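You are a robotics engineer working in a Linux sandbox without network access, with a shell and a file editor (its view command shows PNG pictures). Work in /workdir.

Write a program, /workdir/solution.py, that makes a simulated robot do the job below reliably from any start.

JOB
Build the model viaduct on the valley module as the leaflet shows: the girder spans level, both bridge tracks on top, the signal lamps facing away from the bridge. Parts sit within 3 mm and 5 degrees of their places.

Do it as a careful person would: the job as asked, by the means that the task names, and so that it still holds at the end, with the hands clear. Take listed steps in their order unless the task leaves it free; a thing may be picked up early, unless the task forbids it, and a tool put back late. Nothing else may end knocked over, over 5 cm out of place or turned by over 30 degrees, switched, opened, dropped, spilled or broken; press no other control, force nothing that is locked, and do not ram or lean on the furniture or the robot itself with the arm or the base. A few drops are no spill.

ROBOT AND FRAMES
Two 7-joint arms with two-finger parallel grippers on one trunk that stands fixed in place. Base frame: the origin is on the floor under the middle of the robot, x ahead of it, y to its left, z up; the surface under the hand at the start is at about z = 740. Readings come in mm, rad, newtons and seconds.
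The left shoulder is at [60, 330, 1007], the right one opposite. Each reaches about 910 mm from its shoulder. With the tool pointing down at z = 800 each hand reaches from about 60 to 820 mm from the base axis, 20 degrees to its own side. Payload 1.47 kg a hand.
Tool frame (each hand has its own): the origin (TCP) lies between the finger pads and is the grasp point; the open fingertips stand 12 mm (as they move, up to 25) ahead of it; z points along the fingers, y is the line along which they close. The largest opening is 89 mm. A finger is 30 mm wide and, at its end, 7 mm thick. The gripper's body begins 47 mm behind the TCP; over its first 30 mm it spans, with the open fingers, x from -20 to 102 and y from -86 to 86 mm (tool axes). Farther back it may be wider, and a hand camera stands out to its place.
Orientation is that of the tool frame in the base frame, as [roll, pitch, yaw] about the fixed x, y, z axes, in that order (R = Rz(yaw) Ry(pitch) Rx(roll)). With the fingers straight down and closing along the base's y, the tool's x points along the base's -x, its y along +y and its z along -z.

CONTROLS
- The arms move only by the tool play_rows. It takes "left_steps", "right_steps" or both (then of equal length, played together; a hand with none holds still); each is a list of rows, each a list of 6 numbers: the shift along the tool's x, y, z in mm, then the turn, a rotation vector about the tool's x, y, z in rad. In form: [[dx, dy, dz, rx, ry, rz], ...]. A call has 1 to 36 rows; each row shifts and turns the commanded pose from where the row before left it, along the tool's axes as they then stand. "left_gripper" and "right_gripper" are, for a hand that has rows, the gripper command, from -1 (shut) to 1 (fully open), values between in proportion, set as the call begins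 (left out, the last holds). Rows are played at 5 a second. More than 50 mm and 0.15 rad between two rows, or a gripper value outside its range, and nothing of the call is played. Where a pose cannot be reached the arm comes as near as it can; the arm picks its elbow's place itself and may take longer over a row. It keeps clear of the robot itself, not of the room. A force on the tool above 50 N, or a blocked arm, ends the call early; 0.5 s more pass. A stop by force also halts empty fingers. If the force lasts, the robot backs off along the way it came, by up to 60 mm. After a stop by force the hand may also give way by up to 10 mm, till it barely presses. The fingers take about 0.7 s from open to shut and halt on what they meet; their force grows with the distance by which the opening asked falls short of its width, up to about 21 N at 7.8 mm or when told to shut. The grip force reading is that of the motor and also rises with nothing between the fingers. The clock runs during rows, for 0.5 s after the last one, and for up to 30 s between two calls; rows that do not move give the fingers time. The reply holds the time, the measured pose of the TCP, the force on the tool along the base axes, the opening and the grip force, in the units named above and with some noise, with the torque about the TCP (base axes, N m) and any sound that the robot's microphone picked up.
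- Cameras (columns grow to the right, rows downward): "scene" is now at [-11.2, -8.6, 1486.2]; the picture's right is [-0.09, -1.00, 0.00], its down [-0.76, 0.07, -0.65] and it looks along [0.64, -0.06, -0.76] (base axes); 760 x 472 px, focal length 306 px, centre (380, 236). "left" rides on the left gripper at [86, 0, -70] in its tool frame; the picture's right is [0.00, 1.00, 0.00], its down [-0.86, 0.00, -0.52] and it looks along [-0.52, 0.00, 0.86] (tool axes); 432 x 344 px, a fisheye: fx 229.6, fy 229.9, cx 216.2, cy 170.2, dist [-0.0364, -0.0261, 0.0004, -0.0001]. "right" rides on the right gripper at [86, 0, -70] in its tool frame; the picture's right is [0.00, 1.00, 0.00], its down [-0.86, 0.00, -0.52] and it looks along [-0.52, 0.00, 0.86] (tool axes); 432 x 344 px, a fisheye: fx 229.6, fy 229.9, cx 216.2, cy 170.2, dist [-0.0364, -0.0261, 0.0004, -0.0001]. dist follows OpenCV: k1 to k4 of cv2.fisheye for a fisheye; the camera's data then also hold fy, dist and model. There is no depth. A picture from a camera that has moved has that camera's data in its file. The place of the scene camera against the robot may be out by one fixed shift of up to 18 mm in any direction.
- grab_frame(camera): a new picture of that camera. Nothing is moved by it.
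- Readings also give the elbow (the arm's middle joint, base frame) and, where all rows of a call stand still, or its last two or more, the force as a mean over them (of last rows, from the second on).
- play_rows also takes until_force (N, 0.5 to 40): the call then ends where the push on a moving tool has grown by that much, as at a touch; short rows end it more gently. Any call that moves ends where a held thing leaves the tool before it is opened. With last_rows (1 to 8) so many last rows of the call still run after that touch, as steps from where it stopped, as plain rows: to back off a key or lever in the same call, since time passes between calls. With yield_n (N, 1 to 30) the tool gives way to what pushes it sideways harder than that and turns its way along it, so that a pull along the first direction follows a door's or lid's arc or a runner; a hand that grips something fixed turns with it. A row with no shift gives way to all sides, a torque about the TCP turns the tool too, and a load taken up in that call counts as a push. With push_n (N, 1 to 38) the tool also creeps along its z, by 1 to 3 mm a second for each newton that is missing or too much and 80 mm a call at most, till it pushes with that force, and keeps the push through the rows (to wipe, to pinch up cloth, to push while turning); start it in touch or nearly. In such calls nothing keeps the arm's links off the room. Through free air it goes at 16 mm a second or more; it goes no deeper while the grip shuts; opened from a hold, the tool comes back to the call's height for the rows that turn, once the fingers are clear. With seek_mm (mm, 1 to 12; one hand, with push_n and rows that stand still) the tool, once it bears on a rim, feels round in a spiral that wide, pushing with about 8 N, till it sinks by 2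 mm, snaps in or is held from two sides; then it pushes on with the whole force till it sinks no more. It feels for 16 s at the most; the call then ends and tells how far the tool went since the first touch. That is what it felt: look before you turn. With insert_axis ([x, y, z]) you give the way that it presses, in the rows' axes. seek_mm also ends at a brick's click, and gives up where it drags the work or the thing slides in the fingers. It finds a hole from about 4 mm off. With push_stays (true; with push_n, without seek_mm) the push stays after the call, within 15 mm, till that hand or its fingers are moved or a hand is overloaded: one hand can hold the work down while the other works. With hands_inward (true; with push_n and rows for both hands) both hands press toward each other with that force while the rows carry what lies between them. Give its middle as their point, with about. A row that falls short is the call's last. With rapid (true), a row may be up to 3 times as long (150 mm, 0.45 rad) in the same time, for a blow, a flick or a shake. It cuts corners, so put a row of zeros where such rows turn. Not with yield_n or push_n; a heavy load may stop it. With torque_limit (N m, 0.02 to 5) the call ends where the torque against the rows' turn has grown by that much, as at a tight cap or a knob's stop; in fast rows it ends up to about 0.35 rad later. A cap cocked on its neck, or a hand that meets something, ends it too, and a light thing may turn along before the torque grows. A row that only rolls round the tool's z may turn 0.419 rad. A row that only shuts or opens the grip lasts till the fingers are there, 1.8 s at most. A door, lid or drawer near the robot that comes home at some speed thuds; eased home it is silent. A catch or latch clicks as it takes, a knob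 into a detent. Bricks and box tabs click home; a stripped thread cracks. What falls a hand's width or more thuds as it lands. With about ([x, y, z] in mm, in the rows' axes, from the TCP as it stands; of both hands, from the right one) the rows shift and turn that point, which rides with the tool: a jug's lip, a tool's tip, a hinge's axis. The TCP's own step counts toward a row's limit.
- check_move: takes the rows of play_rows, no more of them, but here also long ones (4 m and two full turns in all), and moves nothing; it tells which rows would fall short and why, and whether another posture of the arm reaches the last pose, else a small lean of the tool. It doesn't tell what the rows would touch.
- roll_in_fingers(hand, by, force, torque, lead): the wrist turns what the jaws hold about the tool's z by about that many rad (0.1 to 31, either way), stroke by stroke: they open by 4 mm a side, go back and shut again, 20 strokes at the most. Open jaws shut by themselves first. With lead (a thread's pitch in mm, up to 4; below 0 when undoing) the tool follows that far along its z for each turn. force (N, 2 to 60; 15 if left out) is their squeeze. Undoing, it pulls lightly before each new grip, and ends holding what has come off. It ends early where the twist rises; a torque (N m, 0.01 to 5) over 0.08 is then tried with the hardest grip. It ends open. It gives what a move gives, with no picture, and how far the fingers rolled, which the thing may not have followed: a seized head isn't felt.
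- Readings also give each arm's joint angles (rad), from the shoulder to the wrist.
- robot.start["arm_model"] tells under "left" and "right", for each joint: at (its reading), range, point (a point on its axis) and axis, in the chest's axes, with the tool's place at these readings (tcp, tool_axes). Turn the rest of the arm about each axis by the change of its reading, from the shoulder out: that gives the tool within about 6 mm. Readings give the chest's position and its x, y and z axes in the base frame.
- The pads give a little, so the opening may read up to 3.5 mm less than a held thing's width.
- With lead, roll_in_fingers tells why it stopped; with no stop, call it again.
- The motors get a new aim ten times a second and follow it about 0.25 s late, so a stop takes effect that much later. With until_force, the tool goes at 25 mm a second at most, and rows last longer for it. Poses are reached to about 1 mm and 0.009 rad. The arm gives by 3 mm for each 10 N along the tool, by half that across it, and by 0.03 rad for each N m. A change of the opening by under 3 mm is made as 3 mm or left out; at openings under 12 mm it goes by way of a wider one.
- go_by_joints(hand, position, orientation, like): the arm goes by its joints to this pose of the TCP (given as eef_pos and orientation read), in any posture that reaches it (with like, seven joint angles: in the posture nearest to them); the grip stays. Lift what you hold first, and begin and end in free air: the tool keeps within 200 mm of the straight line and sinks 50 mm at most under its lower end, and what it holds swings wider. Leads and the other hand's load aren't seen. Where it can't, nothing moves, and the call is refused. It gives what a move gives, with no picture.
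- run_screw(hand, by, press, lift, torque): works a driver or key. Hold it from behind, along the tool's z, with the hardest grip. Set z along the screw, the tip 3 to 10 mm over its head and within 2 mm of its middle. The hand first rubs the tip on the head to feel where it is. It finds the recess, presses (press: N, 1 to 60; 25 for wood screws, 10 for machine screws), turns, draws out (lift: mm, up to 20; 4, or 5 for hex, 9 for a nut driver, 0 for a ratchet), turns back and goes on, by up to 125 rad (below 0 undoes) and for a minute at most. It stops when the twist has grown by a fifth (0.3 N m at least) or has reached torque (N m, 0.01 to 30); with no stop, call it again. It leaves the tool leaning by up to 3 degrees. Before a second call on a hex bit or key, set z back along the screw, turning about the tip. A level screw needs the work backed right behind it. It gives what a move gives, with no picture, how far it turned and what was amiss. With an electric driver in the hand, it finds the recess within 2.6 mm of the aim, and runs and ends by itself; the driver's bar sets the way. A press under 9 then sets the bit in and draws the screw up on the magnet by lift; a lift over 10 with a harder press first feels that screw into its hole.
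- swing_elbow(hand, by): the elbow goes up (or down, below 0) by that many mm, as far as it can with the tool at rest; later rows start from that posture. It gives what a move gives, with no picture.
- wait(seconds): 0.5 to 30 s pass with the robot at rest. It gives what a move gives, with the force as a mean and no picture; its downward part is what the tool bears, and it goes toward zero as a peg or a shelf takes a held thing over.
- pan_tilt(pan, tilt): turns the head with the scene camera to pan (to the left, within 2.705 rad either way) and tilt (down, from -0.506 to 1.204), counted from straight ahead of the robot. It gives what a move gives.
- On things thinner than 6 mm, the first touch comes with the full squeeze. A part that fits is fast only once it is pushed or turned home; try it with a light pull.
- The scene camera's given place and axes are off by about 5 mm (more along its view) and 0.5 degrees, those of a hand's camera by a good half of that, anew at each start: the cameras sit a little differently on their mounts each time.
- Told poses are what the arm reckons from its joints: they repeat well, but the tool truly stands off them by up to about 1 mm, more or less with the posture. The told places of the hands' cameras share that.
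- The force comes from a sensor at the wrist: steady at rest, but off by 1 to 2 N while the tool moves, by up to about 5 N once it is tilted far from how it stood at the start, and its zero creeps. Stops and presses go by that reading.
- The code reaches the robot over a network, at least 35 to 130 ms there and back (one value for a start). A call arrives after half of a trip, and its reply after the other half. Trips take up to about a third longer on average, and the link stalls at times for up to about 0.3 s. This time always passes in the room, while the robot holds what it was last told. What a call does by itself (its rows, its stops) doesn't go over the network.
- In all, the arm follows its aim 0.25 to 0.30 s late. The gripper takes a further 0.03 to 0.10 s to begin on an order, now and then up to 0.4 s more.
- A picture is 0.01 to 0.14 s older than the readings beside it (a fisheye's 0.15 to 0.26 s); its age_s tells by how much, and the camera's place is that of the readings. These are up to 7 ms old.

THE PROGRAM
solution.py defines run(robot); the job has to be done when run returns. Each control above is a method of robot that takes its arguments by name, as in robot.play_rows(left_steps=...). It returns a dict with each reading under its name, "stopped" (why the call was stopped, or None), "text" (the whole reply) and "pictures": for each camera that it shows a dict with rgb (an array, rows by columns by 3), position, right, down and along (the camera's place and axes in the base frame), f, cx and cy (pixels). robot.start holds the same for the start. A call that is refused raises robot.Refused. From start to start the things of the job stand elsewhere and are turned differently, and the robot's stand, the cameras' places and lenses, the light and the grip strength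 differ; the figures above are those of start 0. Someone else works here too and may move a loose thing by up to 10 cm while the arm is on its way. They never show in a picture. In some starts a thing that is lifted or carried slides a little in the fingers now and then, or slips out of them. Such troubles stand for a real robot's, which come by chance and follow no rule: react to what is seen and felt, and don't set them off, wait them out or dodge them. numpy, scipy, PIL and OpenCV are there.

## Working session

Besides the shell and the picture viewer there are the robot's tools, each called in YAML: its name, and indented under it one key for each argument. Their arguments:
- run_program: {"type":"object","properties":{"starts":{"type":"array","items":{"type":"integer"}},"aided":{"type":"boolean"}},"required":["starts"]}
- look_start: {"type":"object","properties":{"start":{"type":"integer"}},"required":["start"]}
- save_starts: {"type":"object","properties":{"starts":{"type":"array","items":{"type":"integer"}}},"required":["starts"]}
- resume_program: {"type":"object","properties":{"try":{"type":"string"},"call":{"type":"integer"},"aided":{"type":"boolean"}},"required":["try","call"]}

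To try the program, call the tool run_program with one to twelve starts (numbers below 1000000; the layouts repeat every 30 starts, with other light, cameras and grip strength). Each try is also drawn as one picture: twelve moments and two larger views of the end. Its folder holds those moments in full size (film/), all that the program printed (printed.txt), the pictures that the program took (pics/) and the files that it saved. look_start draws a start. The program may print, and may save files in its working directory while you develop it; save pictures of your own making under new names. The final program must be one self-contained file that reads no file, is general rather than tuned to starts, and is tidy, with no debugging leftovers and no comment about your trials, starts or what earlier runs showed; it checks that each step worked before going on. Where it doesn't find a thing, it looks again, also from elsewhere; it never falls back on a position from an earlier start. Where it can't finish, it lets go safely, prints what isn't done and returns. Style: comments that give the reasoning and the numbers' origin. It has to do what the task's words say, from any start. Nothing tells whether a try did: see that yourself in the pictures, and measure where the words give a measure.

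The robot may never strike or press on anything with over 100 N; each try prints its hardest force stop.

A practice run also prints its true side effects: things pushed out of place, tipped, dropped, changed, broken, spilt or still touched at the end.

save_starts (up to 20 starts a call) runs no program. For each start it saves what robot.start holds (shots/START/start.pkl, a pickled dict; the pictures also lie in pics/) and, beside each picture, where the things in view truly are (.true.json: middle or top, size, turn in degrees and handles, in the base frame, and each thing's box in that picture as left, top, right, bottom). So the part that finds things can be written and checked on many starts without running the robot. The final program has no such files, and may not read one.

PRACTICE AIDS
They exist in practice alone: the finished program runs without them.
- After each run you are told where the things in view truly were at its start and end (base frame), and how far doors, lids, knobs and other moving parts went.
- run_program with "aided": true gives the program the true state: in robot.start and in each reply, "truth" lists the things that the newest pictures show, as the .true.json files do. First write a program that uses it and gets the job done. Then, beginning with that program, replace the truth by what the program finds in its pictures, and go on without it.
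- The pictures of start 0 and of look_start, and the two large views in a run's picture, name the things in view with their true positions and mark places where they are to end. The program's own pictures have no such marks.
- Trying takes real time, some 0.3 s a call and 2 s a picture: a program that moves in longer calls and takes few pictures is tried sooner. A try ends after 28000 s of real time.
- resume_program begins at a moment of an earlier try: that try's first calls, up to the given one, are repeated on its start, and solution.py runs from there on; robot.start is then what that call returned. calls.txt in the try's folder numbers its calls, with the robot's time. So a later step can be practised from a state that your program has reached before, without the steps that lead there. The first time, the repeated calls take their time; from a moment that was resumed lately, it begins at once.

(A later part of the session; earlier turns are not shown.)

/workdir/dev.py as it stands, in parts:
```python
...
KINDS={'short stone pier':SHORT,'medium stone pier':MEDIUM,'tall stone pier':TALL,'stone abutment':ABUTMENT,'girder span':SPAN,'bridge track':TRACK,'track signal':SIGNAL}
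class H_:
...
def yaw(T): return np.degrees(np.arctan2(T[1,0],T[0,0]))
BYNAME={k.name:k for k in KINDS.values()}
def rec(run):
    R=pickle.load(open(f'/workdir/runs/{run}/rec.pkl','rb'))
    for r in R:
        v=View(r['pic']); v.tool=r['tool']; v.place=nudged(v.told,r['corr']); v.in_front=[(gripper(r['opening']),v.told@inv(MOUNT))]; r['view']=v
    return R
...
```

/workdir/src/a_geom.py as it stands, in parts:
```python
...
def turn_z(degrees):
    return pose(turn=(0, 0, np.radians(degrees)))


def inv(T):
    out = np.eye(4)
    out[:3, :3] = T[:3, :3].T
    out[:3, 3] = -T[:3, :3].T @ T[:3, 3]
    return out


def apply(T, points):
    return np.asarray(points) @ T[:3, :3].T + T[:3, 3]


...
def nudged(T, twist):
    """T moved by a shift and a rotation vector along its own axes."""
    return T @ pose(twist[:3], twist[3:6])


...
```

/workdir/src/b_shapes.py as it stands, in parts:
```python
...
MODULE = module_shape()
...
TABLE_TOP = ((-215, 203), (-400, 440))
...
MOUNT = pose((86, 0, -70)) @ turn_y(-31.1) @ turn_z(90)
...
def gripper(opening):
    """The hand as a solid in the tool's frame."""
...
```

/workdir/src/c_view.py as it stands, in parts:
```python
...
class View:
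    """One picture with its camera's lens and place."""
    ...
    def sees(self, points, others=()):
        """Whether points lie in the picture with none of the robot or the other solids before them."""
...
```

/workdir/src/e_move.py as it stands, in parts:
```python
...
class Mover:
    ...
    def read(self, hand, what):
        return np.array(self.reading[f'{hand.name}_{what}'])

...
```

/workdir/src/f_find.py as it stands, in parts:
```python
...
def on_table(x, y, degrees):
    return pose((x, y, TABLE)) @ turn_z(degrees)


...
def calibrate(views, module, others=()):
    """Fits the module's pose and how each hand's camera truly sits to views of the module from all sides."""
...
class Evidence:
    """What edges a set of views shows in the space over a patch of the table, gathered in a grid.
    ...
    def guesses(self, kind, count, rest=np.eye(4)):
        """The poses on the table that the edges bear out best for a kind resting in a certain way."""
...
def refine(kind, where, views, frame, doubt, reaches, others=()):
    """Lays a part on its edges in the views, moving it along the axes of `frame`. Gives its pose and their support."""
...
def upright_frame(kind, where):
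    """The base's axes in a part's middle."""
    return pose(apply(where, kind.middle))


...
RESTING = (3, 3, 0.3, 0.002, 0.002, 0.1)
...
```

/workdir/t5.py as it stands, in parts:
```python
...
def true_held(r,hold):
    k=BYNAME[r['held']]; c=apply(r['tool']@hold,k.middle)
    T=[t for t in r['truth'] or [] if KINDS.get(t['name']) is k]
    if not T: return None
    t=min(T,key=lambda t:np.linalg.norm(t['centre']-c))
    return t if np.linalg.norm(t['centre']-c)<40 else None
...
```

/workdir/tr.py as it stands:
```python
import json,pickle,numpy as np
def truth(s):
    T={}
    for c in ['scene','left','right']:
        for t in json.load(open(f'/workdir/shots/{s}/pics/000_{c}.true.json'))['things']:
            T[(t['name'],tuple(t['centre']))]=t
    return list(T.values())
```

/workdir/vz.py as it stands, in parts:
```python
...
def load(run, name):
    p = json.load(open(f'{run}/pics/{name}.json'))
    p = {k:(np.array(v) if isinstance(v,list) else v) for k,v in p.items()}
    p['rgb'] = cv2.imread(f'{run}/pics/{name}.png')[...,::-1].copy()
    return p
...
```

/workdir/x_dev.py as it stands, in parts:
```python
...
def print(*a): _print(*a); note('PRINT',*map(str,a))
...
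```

```bash
cd /workdir && cat src/h_job.py x_dev.py mk.py dev.py sh.py notes.py t5.py t7.py
```

```text
# ---------------------------------------------------------------- the job

# Where the left hand's camera stands for a survey, in the module's frame, and which way it looks; the
# right hand's views are their mirror images. Together they show every part of the table from several sides.
SURVEY = [((-260, 60, 250), 0), ((-250, 290, 250), 0), ((-60, 320, 250), 0), ((-75, 60, 215), 0), ((-130, 10, 250), 90),
          ((0, 0, 220), 90), ((-10, 190, 270), 90), ((-110, 430, 250), 270), ((20, 410, 250), 270), ((0, 130, 220), 270)]


class Builder(Mover):
    def __init__(self, robot):
        super().__init__(robot)
        self.module = None
        self.parts = []         # those that are built in, held, or known to be on the table
        self.stale = True       # whether the table has to be surveyed before the next move

    def solids(self, but=None):
        return [(MODULE, self.module), *[(part.kind.shape, part.where) for part in self.parts
                                         if part.where is not None and part is not but]]

    # ------------------------------------------------------------ seeing where things are

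    def viewpoint(self, hand, camera, heading):
        """A pose with the fingers down and the camera at a place, facing about the heading; None if there is none in easy reach."""
        poses = [camera @ pose((0, 0, higher)) @ turn_z(heading + more * hand.side) @ DOWN @ pose(-MOUNT[:3, 3])
                 for higher in (0, 40, 80) for more in (0, 15, -15, 30, -30, 45)]
        joints = hand.inverse(poses)
        good = (joints[:, 2] == 0) & (joints[:, 6] < 2.2) & (self.relief.room(self.cloud(hand), poses) >= 8)
        return poses[good.argmax()] if good.any() else None

    def locate_module(self):
        """Finds the module from the head, then closely from a hand above it."""
        for hand in self.hands:
            self.travel(hand, hand.parking)
        for (pan, tilt), hand in zip(((-0.1, 0.88), (0.15, 0.8), (-0.35, 0.95), (-0.1, 0.7)), self.hands[::-1] * 2):
            self.call('pan_tilt', pan=pan, tilt=tilt)
            self.call('wait', seconds=0.5)
            scene = View(self.robot.grab_frame(camera='scene')['pictures']['scene'])
            rough, support = find_module(scene, on_table(600, 0, 0), 250, 10)
            self.relief = relief_of(rough, [])
            if support < 0.5 or (where := self.viewpoint(hand, rough @ pose((-206, 0, 330)), 0)) is None:
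                continue
            self.travel(hand, where)
            view = self.look(hand)
            self.module, support = calibrate([view], find_module(view, rough, 40, 4)[0])
            note('module', self.module[:2, 3], turn_of(self.module)[2], support)
            if support > 0.65:
                return
            self.module = None
            self.travel(hand, hand.parking)
        raise Trouble('the valley module was not found')

    def survey(self):
        """Looks over the whole table with both hands and finds every part that isn't built in."""
        if self.module is None:
            self.locate_module()
        self.parts = [part for part in self.parts if part.built]
        built = self.solids()[1:]
        # Until the parts are found, one may stand anywhere on the table.
        self.relief = Relief(self.module, [*self.solids(), (Solid([*BENCH, block(215, 430, (0, 102))]), self.module)])
        views = []
        for hand in self.hands:
            self.fingers(hand, 89)
            for (x, y, z), heading in SURVEY:
                where = self.viewpoint(hand, self.module @ pose((x, y * hand.side, z)), heading * hand.side)
                if where is not None:
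                    self.travel(hand, where)
                    views.append(self.look(hand))
        module, support = calibrate(views, self.module, built)
        note('survey', len(views), module[:2, 3], turn_of(module)[2], support)
        if support < 0.6:
            self.module = None
            raise Trouble('the module is no longer where it was')
        for part in self.parts:
            part.where = module @ inv(self.module) @ part.where
        self.module = module
        wanted = collections.Counter(kind for kind, _, _ in STEPS) - collections.Counter(part.kind for part in self.parts)
        self.parts += [Part(kind, where) for kind, where in search(views, module, wanted, self.solids())]
        self.stale = False

    def confirm(self, part, view):
        """Whether a loose part still shows where it is thought to be; if so, its pose is made more exact."""
        where, support = refine(part.kind, part.where, [view], upright_frame(part.kind, part.where),
                                (1.5, 1.5, 0.3, 0.002, 0.002, 0.03), (3, 2, 1.5), self.solids(but=part))
        note('confirm', part.kind.name, gap(part.where, where), support)
        if support > 0.45:
            part.where = where
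        return support > 0.45

    def check_neighbours(self, view, around):
        """Makes sure that the loose parts near a place haven't been moved, as far as the view shows them."""
        for part in self.parts:
            if part.built or part.where is None or np.linalg.norm(part.where[:2, 3] - around[:2, 3]) > 180:
                continue
            sighting = Sighting(view, part.kind.rough, part.where, lambda x: inv(view.place) @ shifted(part.where, (*x, 0)), self.solids(but=part))
            if len(sighting.points) > 0.3 * len(part.kind.rough.points):
                support = fit([sighting], (1, 1), (2, 1.5))[1]
                note('near', part.kind.name, support)
                if support < 0.3:
                    self.stale = True
                    raise Trouble(f'a {part.kind.name} has been moved')

    # ------------------------------------------------------------ taking a part

    def holds(self, hand):
        """The pads give, so the opening may read up to 3.5 mm under the part's width."""
        return self.read(hand, 'width') > max(1.0, hand.grip.width - 3.6) and 'left the tool' not in (self.reading['stopped'] or '')

    def pick(self, move):
        hand, part, grip = move.hand, move.part, move.grip
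        self.relief = relief_of(self.module, self.parts)
        self.fingers(hand, grip.opening)
        tips = height_of(gripper_cloud(grip.opening), part.where @ grip.onset)
        top = apply(part.where, part.kind.cloud)[:, 2].max() - TABLE
        # Someone may move the part while the arm is on its way, so it is looked at from high up and again from close by.
        self.travel(hand, shifted(part.where @ grip.onset, (0, 0, max(40, CARRY - tips))))
        view = self.look(hand)
        self.check_neighbours(view, part.where)
        self.stale = not self.confirm(part, view)
        if not self.stale and CARRY > top + 25:
            self.stale = bool(self.lower(hand, shifted(part.where @ grip.onset, (0, 0, top + 12 - tips)), step=8.0))
            self.stale |= not self.confirm(part, self.look(hand))
        if self.stale:
            raise Trouble(f'the {part.kind.name} has been moved')
        self.stale = True
        if self.lower(hand, part.where @ grip.onset, step=4.0, until_force=6):
            raise Trouble(f'the fingers met something beside the {part.kind.name}')
        dx, _, dz = (inv(part.where @ grip.onset) @ self.tool(hand))[:3, 3]
        self.fingers(hand, 0)
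        note('shut', self.read(hand, 'width'), self.read(hand, 'gripper_force'), self.read(hand, 'wrist_force'))
        if not grip.width - 3.6 < self.read(hand, 'width') < grip.opening - 2:
            self.fingers(hand, grip.opening)
            raise Trouble(f'the fingers did not close on the {part.kind.name}')
        hand.part, hand.hold, hand.grip = part, inv(grip.tool @ pose((dx, 0, dz))), grip
        lift = max(40, CARRY - height_of(part.kind.cloud, part.where))
        part.where, self.stale = None, False
        self.relief = relief_of(self.module, self.parts)
        if stopped := self.rise(hand, lift):
            raise Trouble(f'lifting the {part.kind.name}: {stopped}')

    # ------------------------------------------------------------ setting a part down

    def sight(self, hand, goal, seated):
        """Looks at the held part and at its place in one picture. Gives the hold and the place as they appear."""
        view, kind = self.look(hand), hand.part.kind
        hold, support, slid = find_in_hand(kind, hand.hold, view, self.solids())
        note('hold', (inv(hand.hold) @ hold)[:3, 3], np.degrees(turn_of(inv(hand.hold) @ hold)), support, 'SLID' * slid)
        if slid:
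            hand.hold = hold
        if not seated:
            self.check_neighbours(view, goal)
            return hold, goal
        shift, support = site_shift(view, goal, [(MODULE, self.module)] + [(p.kind.shape, p.where) for p in self.parts if p.built],
                                    [(kind.shape, view.tool @ hold)])
        note('site', (shift @ goal - goal)[:3, 3], support)
        return hold, shift @ goal

    def line_up(self, hand, goal, seated, height):
        """Holds the part square at a height over its place. Gives the tool's pose that would set it there."""
        for _ in range(3):
            hold, place = self.sight(hand, goal, seated)
            tool, held = place @ inv(hold), self.tool(hand) @ hold
            if self.relief.room(gripper_cloud(release_opening(hand.grip)), tool)[0] < 0 or np.isnan(hand.inverse(tool)[0, 0]):
                raise Trouble(f'the {hand.part.kind.name} has slid too far in the fingers')
            off = inv(place) @ held
            # The arm ignores turns under 0.009 rad, so small ones are left: what counts is where the part's foot lands.
            askew = np.abs(turn_of(off))
            note('off', off[:3, 3], turn_of(off) * 1000)
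            if np.linalg.norm(off[:2, 3]) < 4 and askew.max() < 0.02 and askew[2] * hand.part.kind.high[0] < 0.5:
                tool[:3, :3], tool[:3, 3] = self.commanded(hand)[:3, :3], self.tool(hand)[:3, 3] + place[:3, 3] - held[:3, 3]
                break
            # A wider swing out and back gets the arm to make even a small turn.
            over = shifted(place, (0, 0, height))
            self.slide(hand, shifted(over, (0, 0, 3)) @ turn_z(1.2) @ inv(hold), over @ inv(hold), step=6.0)
        return tool

    def seat(self, hand, goal):
        """Lowers the held part into its seat from pause to pause. Where it catches, it tries again a little to the side."""
        kind = hand.part.kind
        heights = (approach_height(kind, goal), *kind.pauses, -1.5)
        self.travel(hand, shifted(goal @ inv(hand.hold), (0, 0, heights[0])))
        for upper, lower in zip(heights, heights[1:]):
            # The hand's camera judges worst along the pads, so most tries go that way.
            for along, across in ((0, 0), (1, 0), (-1, 0), (0, 0.9), (0, -0.9), (2.2, 0), (-2.2, 0), (0, 0)):
                tool = self.line_up(hand, goal, True, upper)
                aside = across * tool[:3, 1] + along * np.cross(tool[:3, 1], (0, 0, 1))
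                stopped = self.lower(hand, shifted(tool, aside + (0, 0, lower)), step=1.2 if upper < 32 else 4.0, until_force=8)
                above = self.tool(hand)[2, 3] - tool[2, 3]
                note('down', lower, (self.tool(hand) - tool)[:3, 3], bool(stopped), self.read(hand, 'wrist_force'), self.read(hand, 'moment') * 1000)
                if not self.holds(hand):
                    raise Trouble(f'the {kind.name} slipped out of the fingers')
                # A part that has caught stands at least 4.7 mm high, the depth of a track's keel.
                if not stopped or above < 3.2:
                    break
                self.rise(hand, max(3, upper - above))
            else:
                raise Trouble(f'the {kind.name} does not go in')

    def stand(self, hand, goal):
        """Lowers the held part till it bears on the table."""
        self.travel(hand, shifted(goal @ inv(hand.hold), (0, 0, CARRY)))
        tool = self.line_up(hand, goal, False, CARRY)
        if not self.lower(hand, shifted(tool, (0, 0, 12)), step=4.0, until_force=5):
            self.lower(hand, shifted(tool, (0, 0, -2)), step=1.2, until_force=5)
        note('down', (self.tool(hand) - tool)[:3, 3])

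    def set_down(self, hand, goal, seated):
        """Brings the held part to its place, lets go and looks whether it stands there."""
        part = hand.part
        (self.seat if seated else self.stand)(hand, goal)
        self.fingers(hand, release_opening(hand.grip))
        hand.part, part.where, part.built = None, goal, seated
        self.rise(hand, 40)
        view = self.look(hand)
        where, support = refine(part.kind, goal, [view], upright_frame(part.kind, goal), (1.5, 1.5, 1.5, 0.02, 0.02, 0.02),
                                (4, 3, 2, 1.5), self.solids(but=part))
        note('left', (inv(goal) @ where)[:3, 3], np.degrees(turn_of(inv(goal) @ where)), support)
        self.rise(hand, max(5, CARRY - height_of(self.cloud(hand), self.tool(hand))))

    # ------------------------------------------------------------ the leaflet's steps

    def plan(self, kind, seat):
        """The next move toward filling a seat. Seats and parts of a kind both go from left to right."""
        for part in sorted((p for p in self.parts if p.kind is kind and not p.built), key=lambda p: -p.where[1, 3]):
            planner = Planner(self.hands, self.module, self.parts, part)
            if np.isinf(planner.fetch.min()):
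                continue
            move = planner.to(seat, True)
            if move.cost > 3:
                relay = planner.by_way_of_table(seat)
                move = min(move, relay, key=lambda m: m.cost + (m.grip.cost if m.seated else 1))
            if np.isfinite(move.cost):
                return move
        self.stale = True
        raise Trouble(f'no {kind.name} was found within reach')

    def recover(self):
        """Leaves the hands empty and clear after a trouble: what is still held is set down on the table."""
        self.call('wait', seconds=1.0)
        for hand in self.hands:
            if hand.part is not None and not self.holds(hand):
                hand.part, self.stale = None, True
            if not hand.parked:
                self.rise(hand, max(5, CARRY - height_of(self.cloud(hand), self.tool(hand))))
            if hand.part is not None:
                move = Planner(self.hands, self.module, self.parts, hand.part).aside(self.tool(hand)[:2, 3])
                self.set_down(hand, move.goal, False)

    def take_step(self, kind, at, turn):
        for _ in range(4):
            try:
                if self.stale:
                    self.survey()
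                move = self.plan(kind, self.module @ pose(at) @ turn_z(turn))
                note('MOVE', kind.name, move.hand.name, move.cost, move.grip.width, np.degrees(np.arccos(-move.grip.tool[2, 2].clip(-1, 1))), move.seated, self.reading['clock'])
                self.pick(move)
                self.set_down(move.hand, move.goal, move.seated)
                if move.seated:
                    return True
            except Trouble as trouble:
                print(f'{kind.name}: {trouble}')
                self.recover()
        return False


def run(robot):
    builder = Builder(robot)
    for kind, at, turn in STEPS:
        if not builder.take_step(kind, at, turn):
            break
    for hand in builder.hands:
        builder.travel(hand, hand.parking)
import pickle,traceback,time
_LOG=open('notes.txt','w'); _REC=[]
def _f(a):
    if isinstance(a,str) or isinstance(a,(bool,int,np.bool_)): return str(a)
    a=np.asarray(a,float)
    return f'{float(a):.2f}' if a.ndim==0 else '['+' '.join(f'{v:.1f}' for v in a)+']'
def note(*a):
    _LOG.write(('\n' if a[0] in('MOVE','survey','module','PRINT') else '\n  ' if a[0] in ('alt','down','shut','left','confirm') else ' | ')+' '.join(map(_f,a))); _LOG.flush()
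_print=print
def print(*a): _print(*a); note('PRINT',*map(str,a))
class Spy:
    def __init__(s,r): s.r=r; s.start=r.start; s.Refused=r.Refused; s.pic=None; s.n=0
    def __getattr__(s,n):
        def f(**k):
            o=getattr(s.r,n)(**k); s.n+=1
            if n=='grab_frame': s.pic=o
            elif o['stopped'] and 'as much as was asked' not in o['stopped']: note('PRINT','call',s.n,n,o['stopped'][:100])
            if 'heard' in o['text'] or 'sound' in o['text']: note('PRINT','call',s.n,[l for l in o['text'].split('\n') if 'heard' in l or 'sound' in l])
            return o
        return f
_look=Builder.look
def _spy_look(self,hand):
    v=_look(self,hand); o=self.robot.pic
    _REC.append(dict(pic=o['pictures'][hand.name],truth=o.get('truth'),hand=hand.name,tool=v.tool,corr=hand.correction.copy(),opening=self.opening(hand),module=self.module,call=self.robot.n,
        parts=[(p.kind.name,p.where,p.built) for p in self.parts],held=hand.part and hand.part.kind.name,hold=hand.hold))
    note('#'+str(len(_REC)-1)); return v
Builder.look=_spy_look
_run=run
def run(robot):
    try: _run(Spy(robot))
    except Exception: _print(traceback.format_exc()[-200:]); note('PRINT',traceback.format_exc())
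    pickle.dump(_REC,open('rec.pkl','wb')); _LOG.write('\n'); _LOG.close()
import sys,glob
# usage: mk.py [extra files]; concatenates src and dev extras into solution.py
src=''.join(open(f).read() for f in sorted(glob.glob('/workdir/src/[a-y]_*.py')))
for f in sys.argv[1:]: src+='\n\n'+open(f).read()
open('/workdir/solution.py','w').write(src)
compile(src,'solution.py','exec'); print(len(src.splitlines()),'lines')
import glob,pickle,vz,time
for _f in sorted(glob.glob('/workdir/src/[a-y]_*.py')): exec(compile(open(_f).read(),_f,'exec'))
np.set_printoptions(precision=1,suppress=True,linewidth=160)
def wire(im,v,solid,T,s,col=(0,255,0)):
    for b in solid.blocks:
        for i,j,_,_ in EDGES:
            P=apply(T,b[i]+np.outer(np.linspace(0,1,12),b[j]-b[i])); C=apply(inv(v.place),P)
            if C[:,2].min()<5: continue
            cv2.polylines(im,[((v.project(P)+.5)*s*16).astype(np.int32)],False,col,1,cv2.LINE_AA,4)
def canvas(v,s=2): return cv2.resize(v.rgb.astype(np.uint8),None,fx=s,fy=s,interpolation=cv2.INTER_CUBIC)
def dots(im,g,x,s):
    if len(g.points):
        for p,q in zip(g.pixels(x),g.support(x)): cv2.circle(im,tuple(((p+.5)*s*16).astype(int)),18,(int(255*(1-q)),int(255*q),0),-1,cv2.LINE_AA,4)
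KINDS={'short stone pier':SHORT,'medium stone pier':MEDIUM,'tall stone pier':TALL,'stone abutment':ABUTMENT,'girder span':SPAN,'bridge track':TRACK,'track signal':SIGNAL}
class H_:
    def __init__(s,n): s.name=n; s.correction=np.zeros(6)
def load_views(run):
    L=pickle.load(open(run+'/log.pkl','rb')); H={n:H_(n) for n in('left','right')}; V=[]; T={}
    for tag,cam,o,r in L:
        for t in o.get('truth',[]):
            if t['name'] in KINDS: T[tuple(t['centre'])]=(KINDS[t['name']],on_table(*t['centre'][:2],t['yaw']))
        v=View(o['pictures'][cam]); v.tag=tag
        if cam=='scene': S=v; continue
        v.hand=H[cam]; v.in_front=[(gripper(round(r[cam+'_width'])),v.told@inv(MOUNT))]; V.append(v)
    return S,V,H,list(T.values())
def yaw(T): return np.degrees(np.arctan2(T[1,0],T[0,0]))
BYNAME={k.name:k for k in KINDS.values()}
def rec(run):
    R=pickle.load(open(f'/workdir/runs/{run}/rec.pkl','rb'))
    for r in R:
        v=View(r['pic']); v.tool=r['tool']; v.place=nudged(v.told,r['corr']); v.in_front=[(gripper(r['opening']),v.told@inv(MOUNT))]; r['view']=v
    return R
def show(R,idx,name='a',s=1.5,n=3,over=True,crop=None):
    ims=[]
    for i in idx:
        r=R[i]; v=r['view']; im=canvas(v,s)
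        if over and r['held']: wire(im,v,BYNAME[r['held']].hull,v.tool@r['hold'],s,(255,255,0))
        im=np.ascontiguousarray(im[::-1,::-1])
        if crop: im=np.ascontiguousarray(im[int(crop[1]*s):int(crop[3]*s),int(crop[0]*s):int(crop[2]*s)])
        cv2.putText(im,str(i),(5,20),0,.7,(0,255,255),2); ims.append(im)
    vz.save(name,vz.tile(ims,n))
import sys
exec(open('/workdir/dev.py').read())
show(rec(sys.argv[1]),eval(sys.argv[2]),**eval('dict('+(sys.argv[3] if len(sys.argv)>3 else '')+')'))
import sys,re
# compact view of a run's notes
for run in sys.argv[1:]:
    t=open(f'/workdir/runs/{run}/notes.txt').read(); print('==',run); line=[]
    for b in re.split(r'\n(?=MOVE|PRINT|survey|module)',t):
        h=b.split('\n')[0].split(' | ')[0]; n=re.findall(r'#(\d+)',b)
        if h.startswith('MOVE'):
            w=h.split(); d=re.findall(r'down (\S+) \[\S+ \S+ (\S+)\] (True|False)',b)
            bad=[f'{a}@{z}' for a,z,s in d if s=='True']
            cf=[float(x) for x in re.findall(r'confirm [a-z ]+\[.*?\] (\S+)',b)]; nr=[float(x) for x in re.findall(r'near [a-z ]+(\S+)',b)]
            hs=re.findall(r'hold \[(.*?)\] \[(.*?)\] (\S+) ?(SLID)?',b); lf=re.findall(r'left \[(.*?)\] \[(.*?)\] (\S+)',b)
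            s=f"{w[1][:3]}{w[-6][0]}{float(w[-4]):.0f}/{float(w[-3]):.0f}{'' if w[-2]=='True' else 'T'}#{n[0] if n else ''}"
            if bad: s+=' stuck '+','.join(bad)
            if cf and min(cf)<0.6: s+=f' conf {cf}'
            if nr and min(nr)<0.5: s+=f' near {min(nr)}'
            if any(x[3] for x in hs): s+=' SLID'+str([x[0] for x in hs if x[3]])
            if hs and min(float(x[2]) for x in hs)<0.62: s+=f' hold {min(float(x[2]) for x in hs)}'
            if lf and (float(lf[0][2])<0.66 or max(abs(float(v)) for v in (lf[0][0]+' '+lf[0][1]).split())>1.8): s+=f' LEFT{lf[0]}'
            line.append(s)
        elif h.startswith('PRINT call'): continue
        elif h.strip(): line.append('<'+h[:90].replace('PRINT ','')+('#'+n[0] if n else '')+'>')
    print('; '.join(line))
exec(open('/workdir/dev.py').read())
import sys
def true_held(r,hold):
    k=BYNAME[r['held']]; c=apply(r['tool']@hold,k.middle)
    T=[t for t in r['truth'] or [] if KINDS.get(t['name']) is k]
    if not T: return None
    t=min(T,key=lambda t:np.linalg.norm(t['centre']-c))
    return t if np.linalg.norm(t['centre']-c)<40 else None
if __name__=='__main__':
  for run in sys.argv[1:]:
    R=rec(run); h0=None; o=[]
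    for i,r in enumerate(R):
        if not r['held']:
            if o: print(run,*o)
            h0=None; o=[]; continue
        if h0 is None: h0=r['hold']; o=[r['held'][:6],i]
        t=true_held(r,h0); W=r['tool']@h0
        if t and len(o)<6: o+= [f"{(np.array(t['centre'])-apply(W,BYNAME[r['held']].middle))@W[:3,:3]}t{t.get('tilt',0):.0f}".replace('  ',' ')]
    if o: print(run,*o)
exec(open('/workdir/t5.py').read().split("if __name__")[0])
# loose parts whose truth no longer agrees with the program's belief
for run in sys.argv[1:]:
    R=rec(run); told=set()
    for i,r in enumerate(R):
        if not r['parts'] or not r['truth']: continue
        for t in r['truth']:
            k=KINDS.get(t['name'])
            if not k or r['held']==k.name and np.linalg.norm(t['centre']-r['tool'][:3,3])<70: continue
            P=[apply(w,k.middle) for n,w,b in r['parts'] if n==k.name and w is not None]
            d=min([np.linalg.norm(p-t['centre']) for p in P],default=999)
            key=(k.name,*np.round(np.array(t['centre'])/8))
            if d>3.5 and key not in told and any(not b for _,_,b in r['parts']):
                told.add(key); print(run,i,k.name,t['centre'],'tilt',t['tilt'],'off',round(d),'tcp-dist',np.round(np.linalg.norm(r['tool'][:3,3]-t['centre'])))
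```

View /workdir/start0/pics/000_scene.png

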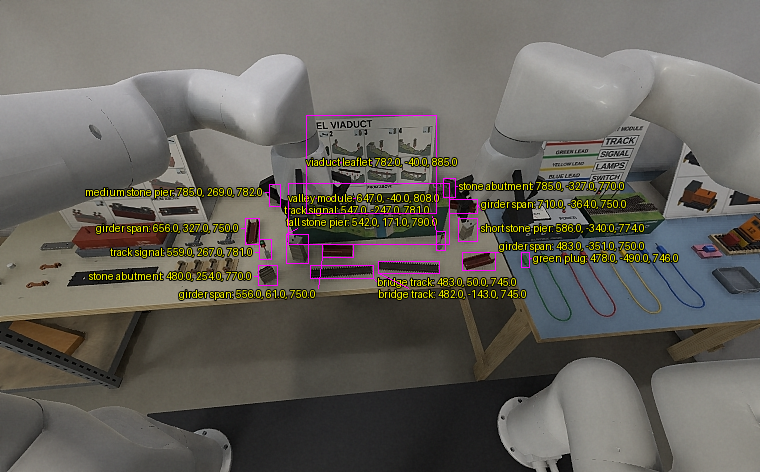

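```bash
cd /workdir && python3 notes.py 017_start2 017_start3 017_start5 017_start6 017_start7 017_start8; cat runs/017_start8/notes.txt | head -60; ls runs/017_start8 | head -20
```

```text
== 017_start2
<module [546.6 -140.9] -0.01 0.83#1>; <survey 20 [547.3 -139.8] -0.00 0.83>; abul38/0#21; abur38/30#26; shor38/0#31; tall38/10#36; medr24/0#40; girl28/0#45 hold 0.57; girl28/0#51; girr28/0#57; girr28/0#63; <girder span: the right arm stopped on its way: stopped (right hand): the held thing #65>; <survey 20 [547.2 -139.9] -0.00 0.81>; <girder span: no girder span was found within reach#85>; <survey 20 [547.3 -139.8] -0.00 0.82>; <girder span: no girder span was found within reach#105>; <survey 20 [547.2 -139.8] -0.00 0.82>; <girder span: no girder span was found within reach>
== 017_start3
<module [649.0 -46.4] -0.01 0.81#1>; <survey 20 [648.2 -40.3] 0.00 0.81>; abul38/0#21; abur38/0#26 stuck -1.50@7.8,-1.50@9.6 conf [0.74, 0.57] SLID['1.6 -0.0 1.8']; shor38/10#34 conf [0.7, 0.41]; <short pier: the short pier has been moved#36>; <survey 20 [648.2 -40.3] 0.00 0.81>; shor38/10#56; tall24/10#61 LEFT('-2.5 0.4 0.6', '0.2 1.7 -0.3', '0.78'); medl38/30#65; girl3/10#70; girl3/0#76; girr28/0#82; girr28/10#88 hold 0.59; bril31/0#94; brir31/0#99; sigl14/0#105 stuck -1.50@7.1; sigr14/0#111 hold 0.6 LEFT('2.3 0.5 0.8', '0.5 -1.0 0.4', '0.72')
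== 017_start5
<module [649.3 -142.7] 0.00 0.79#1>; <survey 20 [646.6 -140.5] 0.00 0.82>; abul38/0#21 stuck -1.50@7.2,-1.50@7.5,-1.50@7.4,-1.50@7.2,-1.50@7.4,-1.50@7.3,-1.50@7.1,-1.50@7.8 SLID['6.1 0.8 0.1']; <abutment: the abutment does not go in#33>; abul38/0#36 conf [0.59, 0.54]; abur38/0#41 LEFT('-0.8 -0.4 0.1', '-0.5 2.0 0.1', '0.77'); shor38/10#46; talr38/0#51; medl24/60T#55 LEFT('0.7 -2.7 -0.4', '-1.0 -0.2 -1.2', '0.55'); medr38/0#59 conf [0.43] near 0.44; <medium pier: the medium pier has been moved#60>; <survey 20 [646.6 -140.6] 0.00 0.80>; <medium pier: no medium pier was found within reach#80>; <survey 20 [646.7 -140.7] 0.00 0.79>; <medium pier: no medium pier was found within reach>
== 017_start6
<module [645.5 -89.7] -0.00 0.84#1>; <survey 20 [647.5 -90.3] -0.00 0.86>; abul38/0#21 stuck -1.50@6.0; abur24/20T#27; abur38/0#31 conf [0.47, 0.41] near 0.46; <abutment: the abutment has been moved#33>; <survey 20 [647.5 -90.2] -0.00 0.86>; abur38/0#53 LEFT('-1.6 -0.9 0.2', '-0.9 2.3 -0.7', '0.80'); shor38/10#58; talr38/10#63 stuck -1.50@6.6; medl38/45#68 SLID['-9.3 -0.3 -6.8'] LEFT('-0.8 -0.6 -0.3', '0.3 -0.5 -0.3', '0.40'); girl28/10#74; girr28/10#80 conf [0.86, 0.2]; <girder span: the girder span has been moved#82>; <survey 20 [647.6 -90.2] -0.00 0.82>; girr28/10#102 stuck -1.50@7.1,-1.50@7.0,-1.50@5.9,-1.50@6.0,-1.50@5.7,-1.50@6.7; girr28/10#114 LEFT('-0.2 0.6 -1.0', '-0.3 -0.2 1.0', '0.43'); girr28/0#120 LEFT('0.9 -0.1 -0.5', '0.0 0.1 -0.4', '0.37'); brir31/0#126; brir31/0#131 LEFT('0.4 0.4 -1.7', '-0.5 -2.5 -0.4', '0.65'); sigl14/10#136 stuck -1.50@6.1,-1.50@6.0,-1.50@5.2,-1.50@5.3,-1.50@7.4 hold 0.57; sigr14/20T#146; sigr14/0#150 hold 0.61
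== 017_start7
<module [645.8 -39.8] -0.00 0.85#1>; <survey 20 [647.0 -39.6] -0.00 0.87>; abul24/10T#21; abul38/0#25; abur38/10T#30; abur38/0#34; shor24/10#39; tall38/20#44; medl24/20#48; girl28/0#53; girr28/10#59; girr28/10#65; girr3/20T#71; girr28/0#75; <girder span: lifting the girder span: stopped in row 7 (right hand): the held thing #77>; <survey 20 [647.0 -39.5] -0.00 0.85>; girr28/0#97; bril31/0#103; brir31/0#108; sigl14/0#113; sigr14/0#118; <Traceback (most recent call last):>
== 017_start8
<module [645.5 -41.7] -0.00 0.86#1>; <survey 20 [646.7 -40.2] -0.00 0.86>; abul38/0#21; abur38/0#26; shor38/30#31; tall24/10#36 LEFT('1.9 -0.6 0.3', '0.0 -1.1 -0.0', '0.77'); medl24/20#40; <medium pier: go_by_joints was refused: it found no way there; nothing moved#42>; medl24/20#44; girl3/0#49; girl3/0#55; girr28/10#61; girr28/10#67 conf [0.85, 0.14]; <girder span: the girder span has been moved#69>; <survey 20 [646.6 -40.0] -0.00 0.84>; girr28/10#89; bril31/0#95; brir31/0#100; sigl14/10#106 stuck -1.50@5.8; sigr14/20#112
 | #0
module [645.5 -41.7] -0.00 0.86 | #1 | #2 | #3 | #4 | #5 | #6 | #7 | #8 | #9 | #10 | #11 | #12 | #13 | #14 | #15 | #16 | #17 | #18 | #19 | #20
survey 20 [646.7 -40.2] -0.00 0.86
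MOVE abutment left 0.76 38 0.00 True 91.60 | #21 | near medium pier 0.79 | near abutment 0.75
  confirm abutment [0.8 0.1] 0.78 | #22
  confirm abutment [0.4 0.7] 0.75
  shut 38.00 24.30 [0.2 -0.3 -0.1] | #23
  alt 0.89 [-0.0 -0.0 -0.1] | hold [-0.7 0.4 -0.3] [-0.0 0.3 0.1] 0.89  | site [0.4 0.4 -0.1] 0.87 | off [-1.2 0.7 69.5] [-0.6 6.5 -3.6]
  down 15 [0.3 0.5 15.0] False [0.4 0.2 -0.6] [-40.0 40.0 -10.0] | #24
  alt 0.86 [0.8 -0.1 -0.4] | hold [-0.8 0.7 -0.0] [0.0 -0.1 0.2] 0.85  | site [0.2 0.3 0.4] 0.80 | off [0.5 -0.3 15.3] [-0.3 -0.0 -2.4]
  down -1.50 [0.2 -0.4 -0.2] False [-0.4 0.1 1.2] [10.0 -40.0 0.0] | #25
  left [0.3 -0.5 -0.3] [-0.0 0.1 -0.0] 0.82
MOVE abutment right 0.74 38 0.00 True 141.50 | #26 | near short pier 0.86 | near signal 0.75 | near abutment 0.77
  confirm abutment [0.2 0.5] 0.77 | #27
  confirm abutment [0.3 0.5] 0.79
  shut 38.00 24.30 [0.1 0.4 0.0] | #28
  alt 0.79 [0.1 -0.0 0.2] | hold [0.2 -0.5 0.5] [0.2 0.0 -0.0] 0.79  | site [-0.1 0.0 -0.1] 0.87 | off [0.1 -0.1 70.9] [2.7 2.3 -1.6]
  down 15 [0.6 -0.1 14.0] False [-0.1 0.4 -0.3] [-50.0 -30.0 -20.0] | #29
  alt 0.84 [1.5 -0.1 -0.1] | hold [0.3 -0.5 0.5] [0.1 -0.4 -0.1] 0.81  | site [-0.3 0.1 0.2] 0.84 | off [0.1 0.8 14.2] [3.3 -4.8 -2.0]
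  down -1.50 [0.3 0.3 0.0] False [-0.6 0.3 2.2] [-70.0 40.0 -10.0] | #30
  left [-0.0 0.2 -0.5] [0.1 -0.0 0.1] 0.79
MOVE short pier right 1.37 38 30.00 True 183.00 | #31 | near short pier 0.84 | near signal 0.81 | near girder span 0.86
  confirm short pier [0.4 0.3] 0.84 | #32
  confirm short pier [0.3 0.1] 0.87
  shut 38.00 25.10 [-0.4 0.1 0.4] | #33
  alt 0.80 [0.0 0.0 -0.0] | hold [0.9 0.4 0.3] [0.1 -0.1 0.1] 0.80  | site [-0.5 -0.1 0.1] 0.86 | off [1.3 -0.4 96.1] [3.7 -3.9 3.3]
  down 15 [0.3 0.3 15.8] False [-0.1 0.3 -0.5] [-70.0 -40.0 -40.0] | #34
  alt 0.76 [-0.0 0.0 -0.2] | hold [0.6 0.6 0.2] [0.1 0.2 -0.0] 0.76  | site [-0.6 -0.3 0.0] 0.85 | off [0.1 -0.4 16.5] [3.2 1.3 0.6]
  down -1.50 [-0.2 -0.4 -0.2] False [-1.3 -0.2 2.7] [-120.0 10.0 -50.0] | #35
  left [-0.4 -0.0 -0.6] [-0.5 -0.0 0.2] 0.79
MOVE tall pier left 0.68 24 10.00 True 220.40 | #36 | near tall pier 0.91 | near signal 0.82 | near girder span 0.82
  confirm tall pier [0.2 0.0] 0.91
  shut 23.60 25.10 [-0.4 -0.1 0.1] | #37
  alt 0.82 [-0.1 -0.1 -0.0] | hold [0.4 0.6 0.1] [-0.0 -0.3 0.1] 0.82  | site [0.6 0.5 -0.2] 0.82 | off [-0.2 0.8 128.0] [0.9 -3.0 -0.1]
  down 15 [-0.5 -0.0 16.3] False [-0.1 -0.1 -1.1] [10.0 -40.0 0.0] | #38
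  alt 0.74 [0.0 0.1 -0.2] | hold [0.4 0.5 -0.2] [0.1 -0.3 0.0] 0.74  | site [0.6 0.4 0.0] 0.81 | off [0.1 0.5 16.0] [3.9 -4.3 -2.7]
  down -1.50 [-0.6 -0.5 -0.5] False [-0.1 -0.1 -1.4] [10.0 -30.0 0.0] | #39
  left [1.9 -0.6 0.3] [0.0 -1.1 -0.0] 0.77
MOVE medium pier left 1.25 24 20.00 True 258.70 | #40 | near signal 0.84 | near medium pier 0.86
  confirm medium pier [0.1 0.4] 0.87 | #41
  confirm medium pier [0.5 0.3] 0.84
  shut 24.00 24.60 [-0.4 -0.9 0.7]
PRINT medium pier: go_by_joints was refused: it found no way there; nothing moved | #42
  alt 0.81 [0.0 0.1 0.7] | hold [0.2 -1.1 0.3] [-0.6 -0.4 0.1] 0.79  | near signal 0.83 | near girder span 0.70 | off [0.1 -0.6 115.4] [-7.7 -8.5 0.8]
  down [-0.1 1.1 -0.6] | #43
  left [-0.6 1.8 -0.2] [1.7 -0.1 -0.1] 0.77
MOVE medium pier left 1.25 24 20.00 True 295.30 | #44 | near signal 0.83 | near medium pier 0.64
  confirm medium pier [2.0 0.5] 0.82 | #45
  confirm medium pier [0.2 0.0] 0.79
  shut 24.00 25.60 [-0.4 0.8 -0.5] | #46
  alt 0.77 [-0.0 -0.1 -0.6] | hold [0.7 -0.3 -0.4] [-0.0 -0.3 -0.0] 0.76  | site [0.5 0.1 0.3] 0.82 | off [-0.6 -0.4 111.0] [-2.3 -0.1 -0.3]
  down 15 [0.5 0.0 16.0] False [0.4 -0.5 -1.4] [60.0 20.0 10.0] | #47
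  alt 0.73 [0.1 0.1 0.6] | hold [0.9 -0.3 0.1] [-0.0 -0.5 -0.0] 0.73  | site [0.4 0.1 0.1] 0.76 | off [0.1 0.6 16.3] [-2.8 -4.2 0.2]
  down -1.50 [0.2 -0.2 0.4] False [-0.3 0.0 0.4] [60.0 -20.0 10.0] | #48
  left [1.0 0.8 -0.9] [0.3 -1.2 -0.1] 0.68
MOVE girder span left 2.26 3.10 0.00 True 331.90 | #49 | near girder span 0.80 | near bridge track 0.71
  confirm girder span [0.6 0.0] 0.81 | #50
  confirm girder span [0.4 0.1] 0.85
  shut 2.80 21.70 [0.3 0.1 0.1] | #51
  alt 0.83 [-0.0 -0.0 0.0] | hold [-0.3 0.7 0.1] [-0.2 0.0 -0.3] 0.83  | site [0.2 0.3 -0.4] 0.80 | off [-0.9 1.0 35.9] [-1.7 -1.2 -5.6]
calls.txt
film
film.png
notes.txt
pics
printed.txt
rec.pkl
solution.py
```

```bash
cd /workdir && cat > t8.py <<'E'
exec(open('/workdir/dev.py').read())
R=rec('017_start5')
for t in R[40]['truth']: print(t)
E
python3 t8.py | cut -c1-330 | head -8; cat t1.py t2.py
```

```text
{'name': 'short stone pier', 'centre': [674.0, -407.0, 774.0], 'size': [24.0, 38.0, 68.0], 'yaw': 74.0, 'tilt': 0, 'foot_top_z': [740.0, 808.0]}
{'name': 'tall stone pier', 'centre': [506.0, 164.0, 790.0], 'size': [24.0, 38.0, 100.0], 'yaw': -44.0, 'tilt': 0, 'foot_top_z': [740.0, 840.0]}
{'name': 'medium stone pier', 'centre': [813.0, 121.0, 782.0], 'size': [24.0, 38.0, 84.0], 'yaw': 34.0, 'tilt': 0, 'foot_top_z': [740.0, 824.0]}
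{'name': 'stone abutment', 'centre': [647.0, 36.0, 842.0], 'size': [24.0, 38.0, 60.0], 'yaw': 90.0, 'tilt': 0, 'foot_top_z': [812.0, 872.0]}
{'name': 'bridge track', 'centre': [471.0, -27.0, 745.0], 'size': [176.0, 31.0, 10.0], 'yaw': -87.0, 'tilt': 0, 'foot_top_z': [740.0, 749.0]}
{'name': 'track signal', 'centre': [520.0, 118.0, 781.0], 'size': [16.0, 14.0, 82.0], 'yaw': 174.0, 'tilt': 0, 'foot_top_z': [740.0, 822.0]}
{'name': 'stone abutment', 'centre': [477.0, -432.0, 770.0], 'size': [24.0, 38.0, 60.0], 'yaw': 164.0, 'tilt': 0, 'foot_top_z': [740.0, 800.0]}
{'name': 'bridge track', 'centre': [468.0, -266.0, 745.0], 'size': [176.0, 31.0, 10.0], 'yaw': -93.0, 'tilt': 0, 'foot_top_z': [740.0, 749.0]}
exec(open('/workdir/dev.py').read())
for run in ('010_start0','012_start30','012_start31','012_start32'):
    S,V,H,T=load_views('runs/'+run)
    M,_=find_module(S,on_table(600,0,0),250,10); M,_=find_module(V[0],M,40,4)
    M,sup=calibrate(V,M); print(run)
    E=Evidence(V,M,(-215,208),(-400,440))
    for k in KINDS.values():
        t=time.time(); G=E.guesses(k,sum(kk is k for kk,_ in T)+3); o=[]
        for sc,W in G:
            c=apply(W,k.middle); O=[(MODULE,M)]
            vs=sorted([v for v in V if v.sees(c[None],O)[0]],key=lambda v:np.linalg.norm(v.place[:3,3]-c))[:5]
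            R=[refine(k,W@turn_z(a),vs,upright_frame(k,W),RESTING,(4,3,2,1.5),O) for a in ((0,180) if len(k.turns)==1 else (0,))]
            W=R[0][0]
            d=[(np.linalg.norm(W[:2,3]-P[:2,3]),kk,P) for kk,P in T]; d,kk,P=min(d,key=lambda a:a[0])
            o.append(f"{sc:.2f}:"+'/'.join(f'{r[1]:.2f}' for r in R)+(f"*({d:.1f},{(yaw(W)-yaw(P)+90)%(360/len(k.turns))-90:.0f},{len(vs)})" if kk is k and d<8 else kk.name[0] if d<25 else ''))
        print(' ',k.name[:6],*o,round(time.time()-t,1),'s')
exec(open('/workdir/dev.py').read())
import tr,sys
def layout(s):
    st=pickle.load(open(f'shots/{s}/start.pkl','rb'))
    W,_=find_module(View(st['pictures']['scene']),on_table(600,0,0),250,10)
    M=on_table(round((W[0,3]-547)/50)*50+547,round((W[1,3]+40)/50)*50-40,0)
    return st,M,[Part(KINDS[t['name']],on_table(*t['centre'][:2],t['yaw'])) for t in tr.truth(s) if t['name'] in KINDS]
def desc(m):
    if not np.isfinite(m.cost): return 'X'
    return f"{m.hand.name[0]}{np.degrees(np.arccos(-m.grip.tool[2,2].clip(-1,1))):.0f}:{m.cost:.1f}"+(f"G{gap(m.grip.tool,m.grip.onset)[1]:.0f}" if m.grip.width<12 or gap(m.grip.tool,m.grip.onset)[1]>1 else '')
if __name__=='__main__':
  for s in range(int(sys.argv[1]),30,2):
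    st,M,parts=layout(s); hands=[Hand(st,n) for n in('left','right')]; o=[]; t=time.time()
    for kind,at,turn in STEPS:
        seat=M@pose(at)@turn_z(turn)
        c=sorted([p for p in parts if p.kind is kind and not p.built],key=lambda p:-p.where[1,3])
        if not c: o.append('-'); continue
        P=Planner(hands,M,parts,c[0]); m=P.to(seat,True); d=desc(m)
        if m.cost>3:
            d=f'[{kind.name[:3]} {d} f{P.fetch.min():.1f}'+(' via '+desc(P.by_way_of_table(seat)) if np.isfinite(P.fetch.min()) else '')+']'
        o.append(d if m.cost>2.5 else '.'); c[0].where=seat; c[0].built=True
    print(s,len(parts),*o,round(time.time()-t))
```

```bash
cd /workdir && cat >> dev.py <<'E'
def note(*a): pass
def truths(R,idx):
    T={}
    for i in idx:
        for t in R[i]['truth'] or []:
            if t['name'] in KINDS: T[tuple(t['centre'])]=t
    return list(T.values())
E
cat > t1.py <<'E'
exec(open('/workdir/dev.py').read())
import sys
R=rec(sys.argv[1]); idx=range(1,21); V=[R[i]['view'] for i in idx]; H={n:H_(n) for n in('left','right')}
for i in idx: R[i]['view'].hand=H[R[i]['hand']]
M,sup=calibrate(V,R[1]['module']); T=[(KINDS[t['name']],on_table(*t['centre'][:2],t['yaw'])) for t in truths(R,idx)]
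E=Evidence(V,M,*TABLE_TOP)
for k in KINDS.values():
    t=time.time(); G=E.guesses(k,sum(kk is k for kk,_ in T)+3); o=[]
    for sc,W in G:
        c=apply(W,k.middle); O=[(MODULE,M)]
        vs=sorted([v for v in V if v.sees(c[None],O)[0]],key=lambda v:np.linalg.norm(v.place[:3,3]-c))[:5]
        Q=[refine(k,W@turn_z(a),vs,upright_frame(k,W),RESTING,(4,3,2,1.5),O) for a in ((0,180) if len(k.turns)==1 else (0,))]
        W=Q[0][0]
        d=[(np.linalg.norm(W[:2,3]-P[:2,3]),kk,P) for kk,P in T]; d,kk,P=min(d,key=lambda a:a[0])
        o.append(f"{sc:.2f}:"+'/'.join(f'{r[1]:.2f}' for r in Q)+(f"*({d:.1f},{(yaw(W)-yaw(P)+90)%(360/len(k.turns))-90:.0f},{len(vs)})" if kk is k and d<8 else kk.name[0]+f'{d:.0f}' if d<90 else ''))
    print(' ',k.name[:6],*o,round(time.time()-t,1),'s')
E
OMP_NUM_THREADS=1 python3 t1.py 017_start5; python3 sh.py 017_start5 "[1,5,11,15]" "s=1.2,n=2"
```

```text
  short  0.25:0.75*(0.7,-0,5) 0.24:0.49t1 0.19:0.27g17 0.19:0.24g12 0.1 s
  medium 0.24:0.55t1 0.22:0.54*(0.6,1,5) 0.21:0.27 0.19:0.50 0.1 s
  tall p 0.35:0.73*(1.3,1,5) 0.20:0.37 0.17:0.39 0.17:0.35s72 0.2 s
  abutme 0.38:0.71/0.57*(0.3,-0,5) 0.28:0.70/0.56*(0.7,0,5) 0.21:0.34/0.28b47 0.21:0.33/0.30 0.20:0.43/0.34 0.4 s
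  girder 0.67:0.80*(0.9,0,5) 0.64:0.69*(0.9,0,5) 0.63:0.77*(0.6,-0,5) 0.52:0.73*(0.8,0,5) 0.39:0.44g25 0.35:0.49b46 0.34:0.54b33 0.4 s
  bridge 0.52:0.65*(0.7,-0,5) 0.50:0.49*(2.7,2,5) 0.39:0.24b35 0.39:0.25b44 0.38:0.24b32 0.5 s
  signal 0.33:0.70/0.60*(0.9,-2,5) 0.33:0.74/0.64*(1.0,-2,5) 0.26:0.44/0.33 0.24:0.28/0.23s90 0.23:0.35/0.43s86 0.3 s
```

View /workdir/v/a.png

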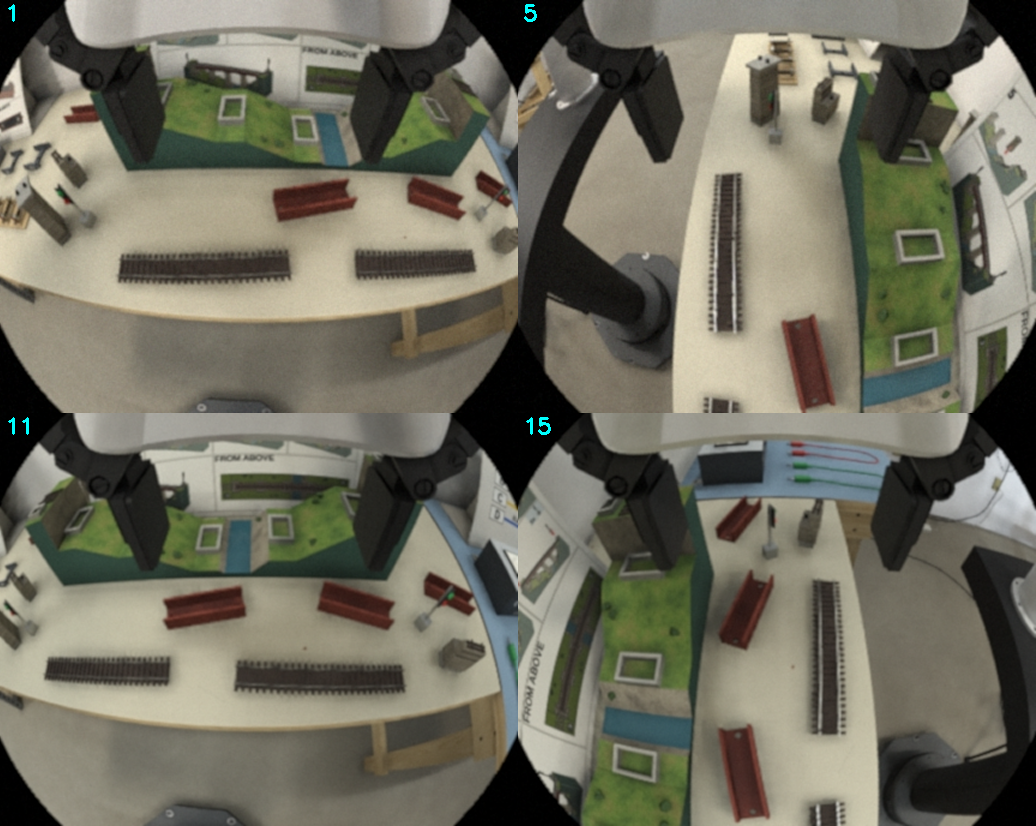

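```bash
cd /workdir && cat > t9.py <<'E'
exec(open('/workdir/t5.py').read().split("if __name__")[0])
import os
def cases():
    if os.path.exists('held.pkl'): return pickle.load(open('held.pkl','rb'))
    C=[]
    for run in sorted(os.path.basename(os.path.dirname(p)) for p in glob.glob('runs/01[5-9]*/rec.pkl')):
        R=pickle.load(open(f'runs/{run}/rec.pkl','rb')); h0=None; n=0
        for i,r in enumerate(R):
            if not r['held']: h0=None; continue
            if h0 is None: h0=r['hold']; n=0
            n+=1; t=true_held(r,h0)
            if t and n<=3:
                W=r['tool']@h0; d=np.array(t['centre'])-apply(W,BYNAME[r['held']].middle)
                C.append(dict(r,hold=h0,d=d,tilt=t['tilt'],run=run,i=i,n=n,truth=None))
    pickle.dump(C,open('held.pkl','wb')); return C
def prep(r):
    v=View(r['pic']); v.tool=r['tool']; v.place=nudged(v.told,r['corr']); v.in_front=[(gripper(r['opening']),v.told@inv(MOUNT))]
    return v,[(MODULE,r['module'])]+[(BYNAME[n].shape,w) for n,w,b in r['parts'] if w is not None]
if __name__=='__main__':
    C=cases(); print(len(C))
    for r in C:
        if r['n']==1 and (np.linalg.norm(r['d'])>2.2 or r['tilt']>1): print(r['run'],r['i'],r['held'],r['d'],r['tilt'],(r['d']@r['tool'][:3,:3]))
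    for k in BYNAME:
        D=np.array([r['d']@r['tool'][:3,:3] for r in C if r['held']==k and np.linalg.norm(r['d'])<2.2]); print(k,len(D),D.mean(0),D.std(0))
E
OMP_NUM_THREADS=1 python3 t9.py
```

```text
224
015_start2 22 abutment [ 0.3 -2.   1.7] 0 [-2.   0.3 -1.7]
016_start3 23 abutment [-0.1 -2.2  0.6] 0 [ 2.2  0.1 -0.6]
017_start2 47 girder span [-0.4  0.2 -3.9] 0 [-0.2  0.4  3.9]
017_start3 23 abutment [-1.1 -2.7  1.6] 0 [ 2.7  1.1 -1.6]
017_start3 62 tall pier [-1.8 -1.4 -0.4] 1 [-1.8  1.4  0.1]
017_start3 101 bridge track [-0.7  1.8 -1.4] 1 [-1.8  0.7  1.4]
017_start3 107 signal [-0.9 -1.9 -1.5] 0 [1.9 0.9 1.5]
017_start5 38 abutment [ 0.3  2.9 -1.5] 3 [-2.9 -0.3  1.5]
017_start6 55 abutment [-0.2 -0.3 -1.2] 2 [-0.3 -0.2  1.2]
017_start6 70 medium pier [-0.8 -2.1 -3.6] 4 [-1.   0.8  4. ]
short pier 16 [ 0.1 -0.  -0.1] [0.7 0.5 0.4]
medium pier 14 [-0.3 -0.1 -0.3] [0.5 0.6 0.6]
tall pier 15 [ 0.3  0.1 -0.3] [0.7 0.3 0.5]
abutment 43 [ 0.4  0.  -0.8] [0.9 0.4 0.8]
girder span 73 [0.1 0.1 0.3] [0.7 0.5 0.4]
bridge track 21 [0.2 0.2 0.8] [0.7 0.4 0.4]
signal 21 [ 0.4 -0.   0.3] [0.6 0.5 0.3]
```

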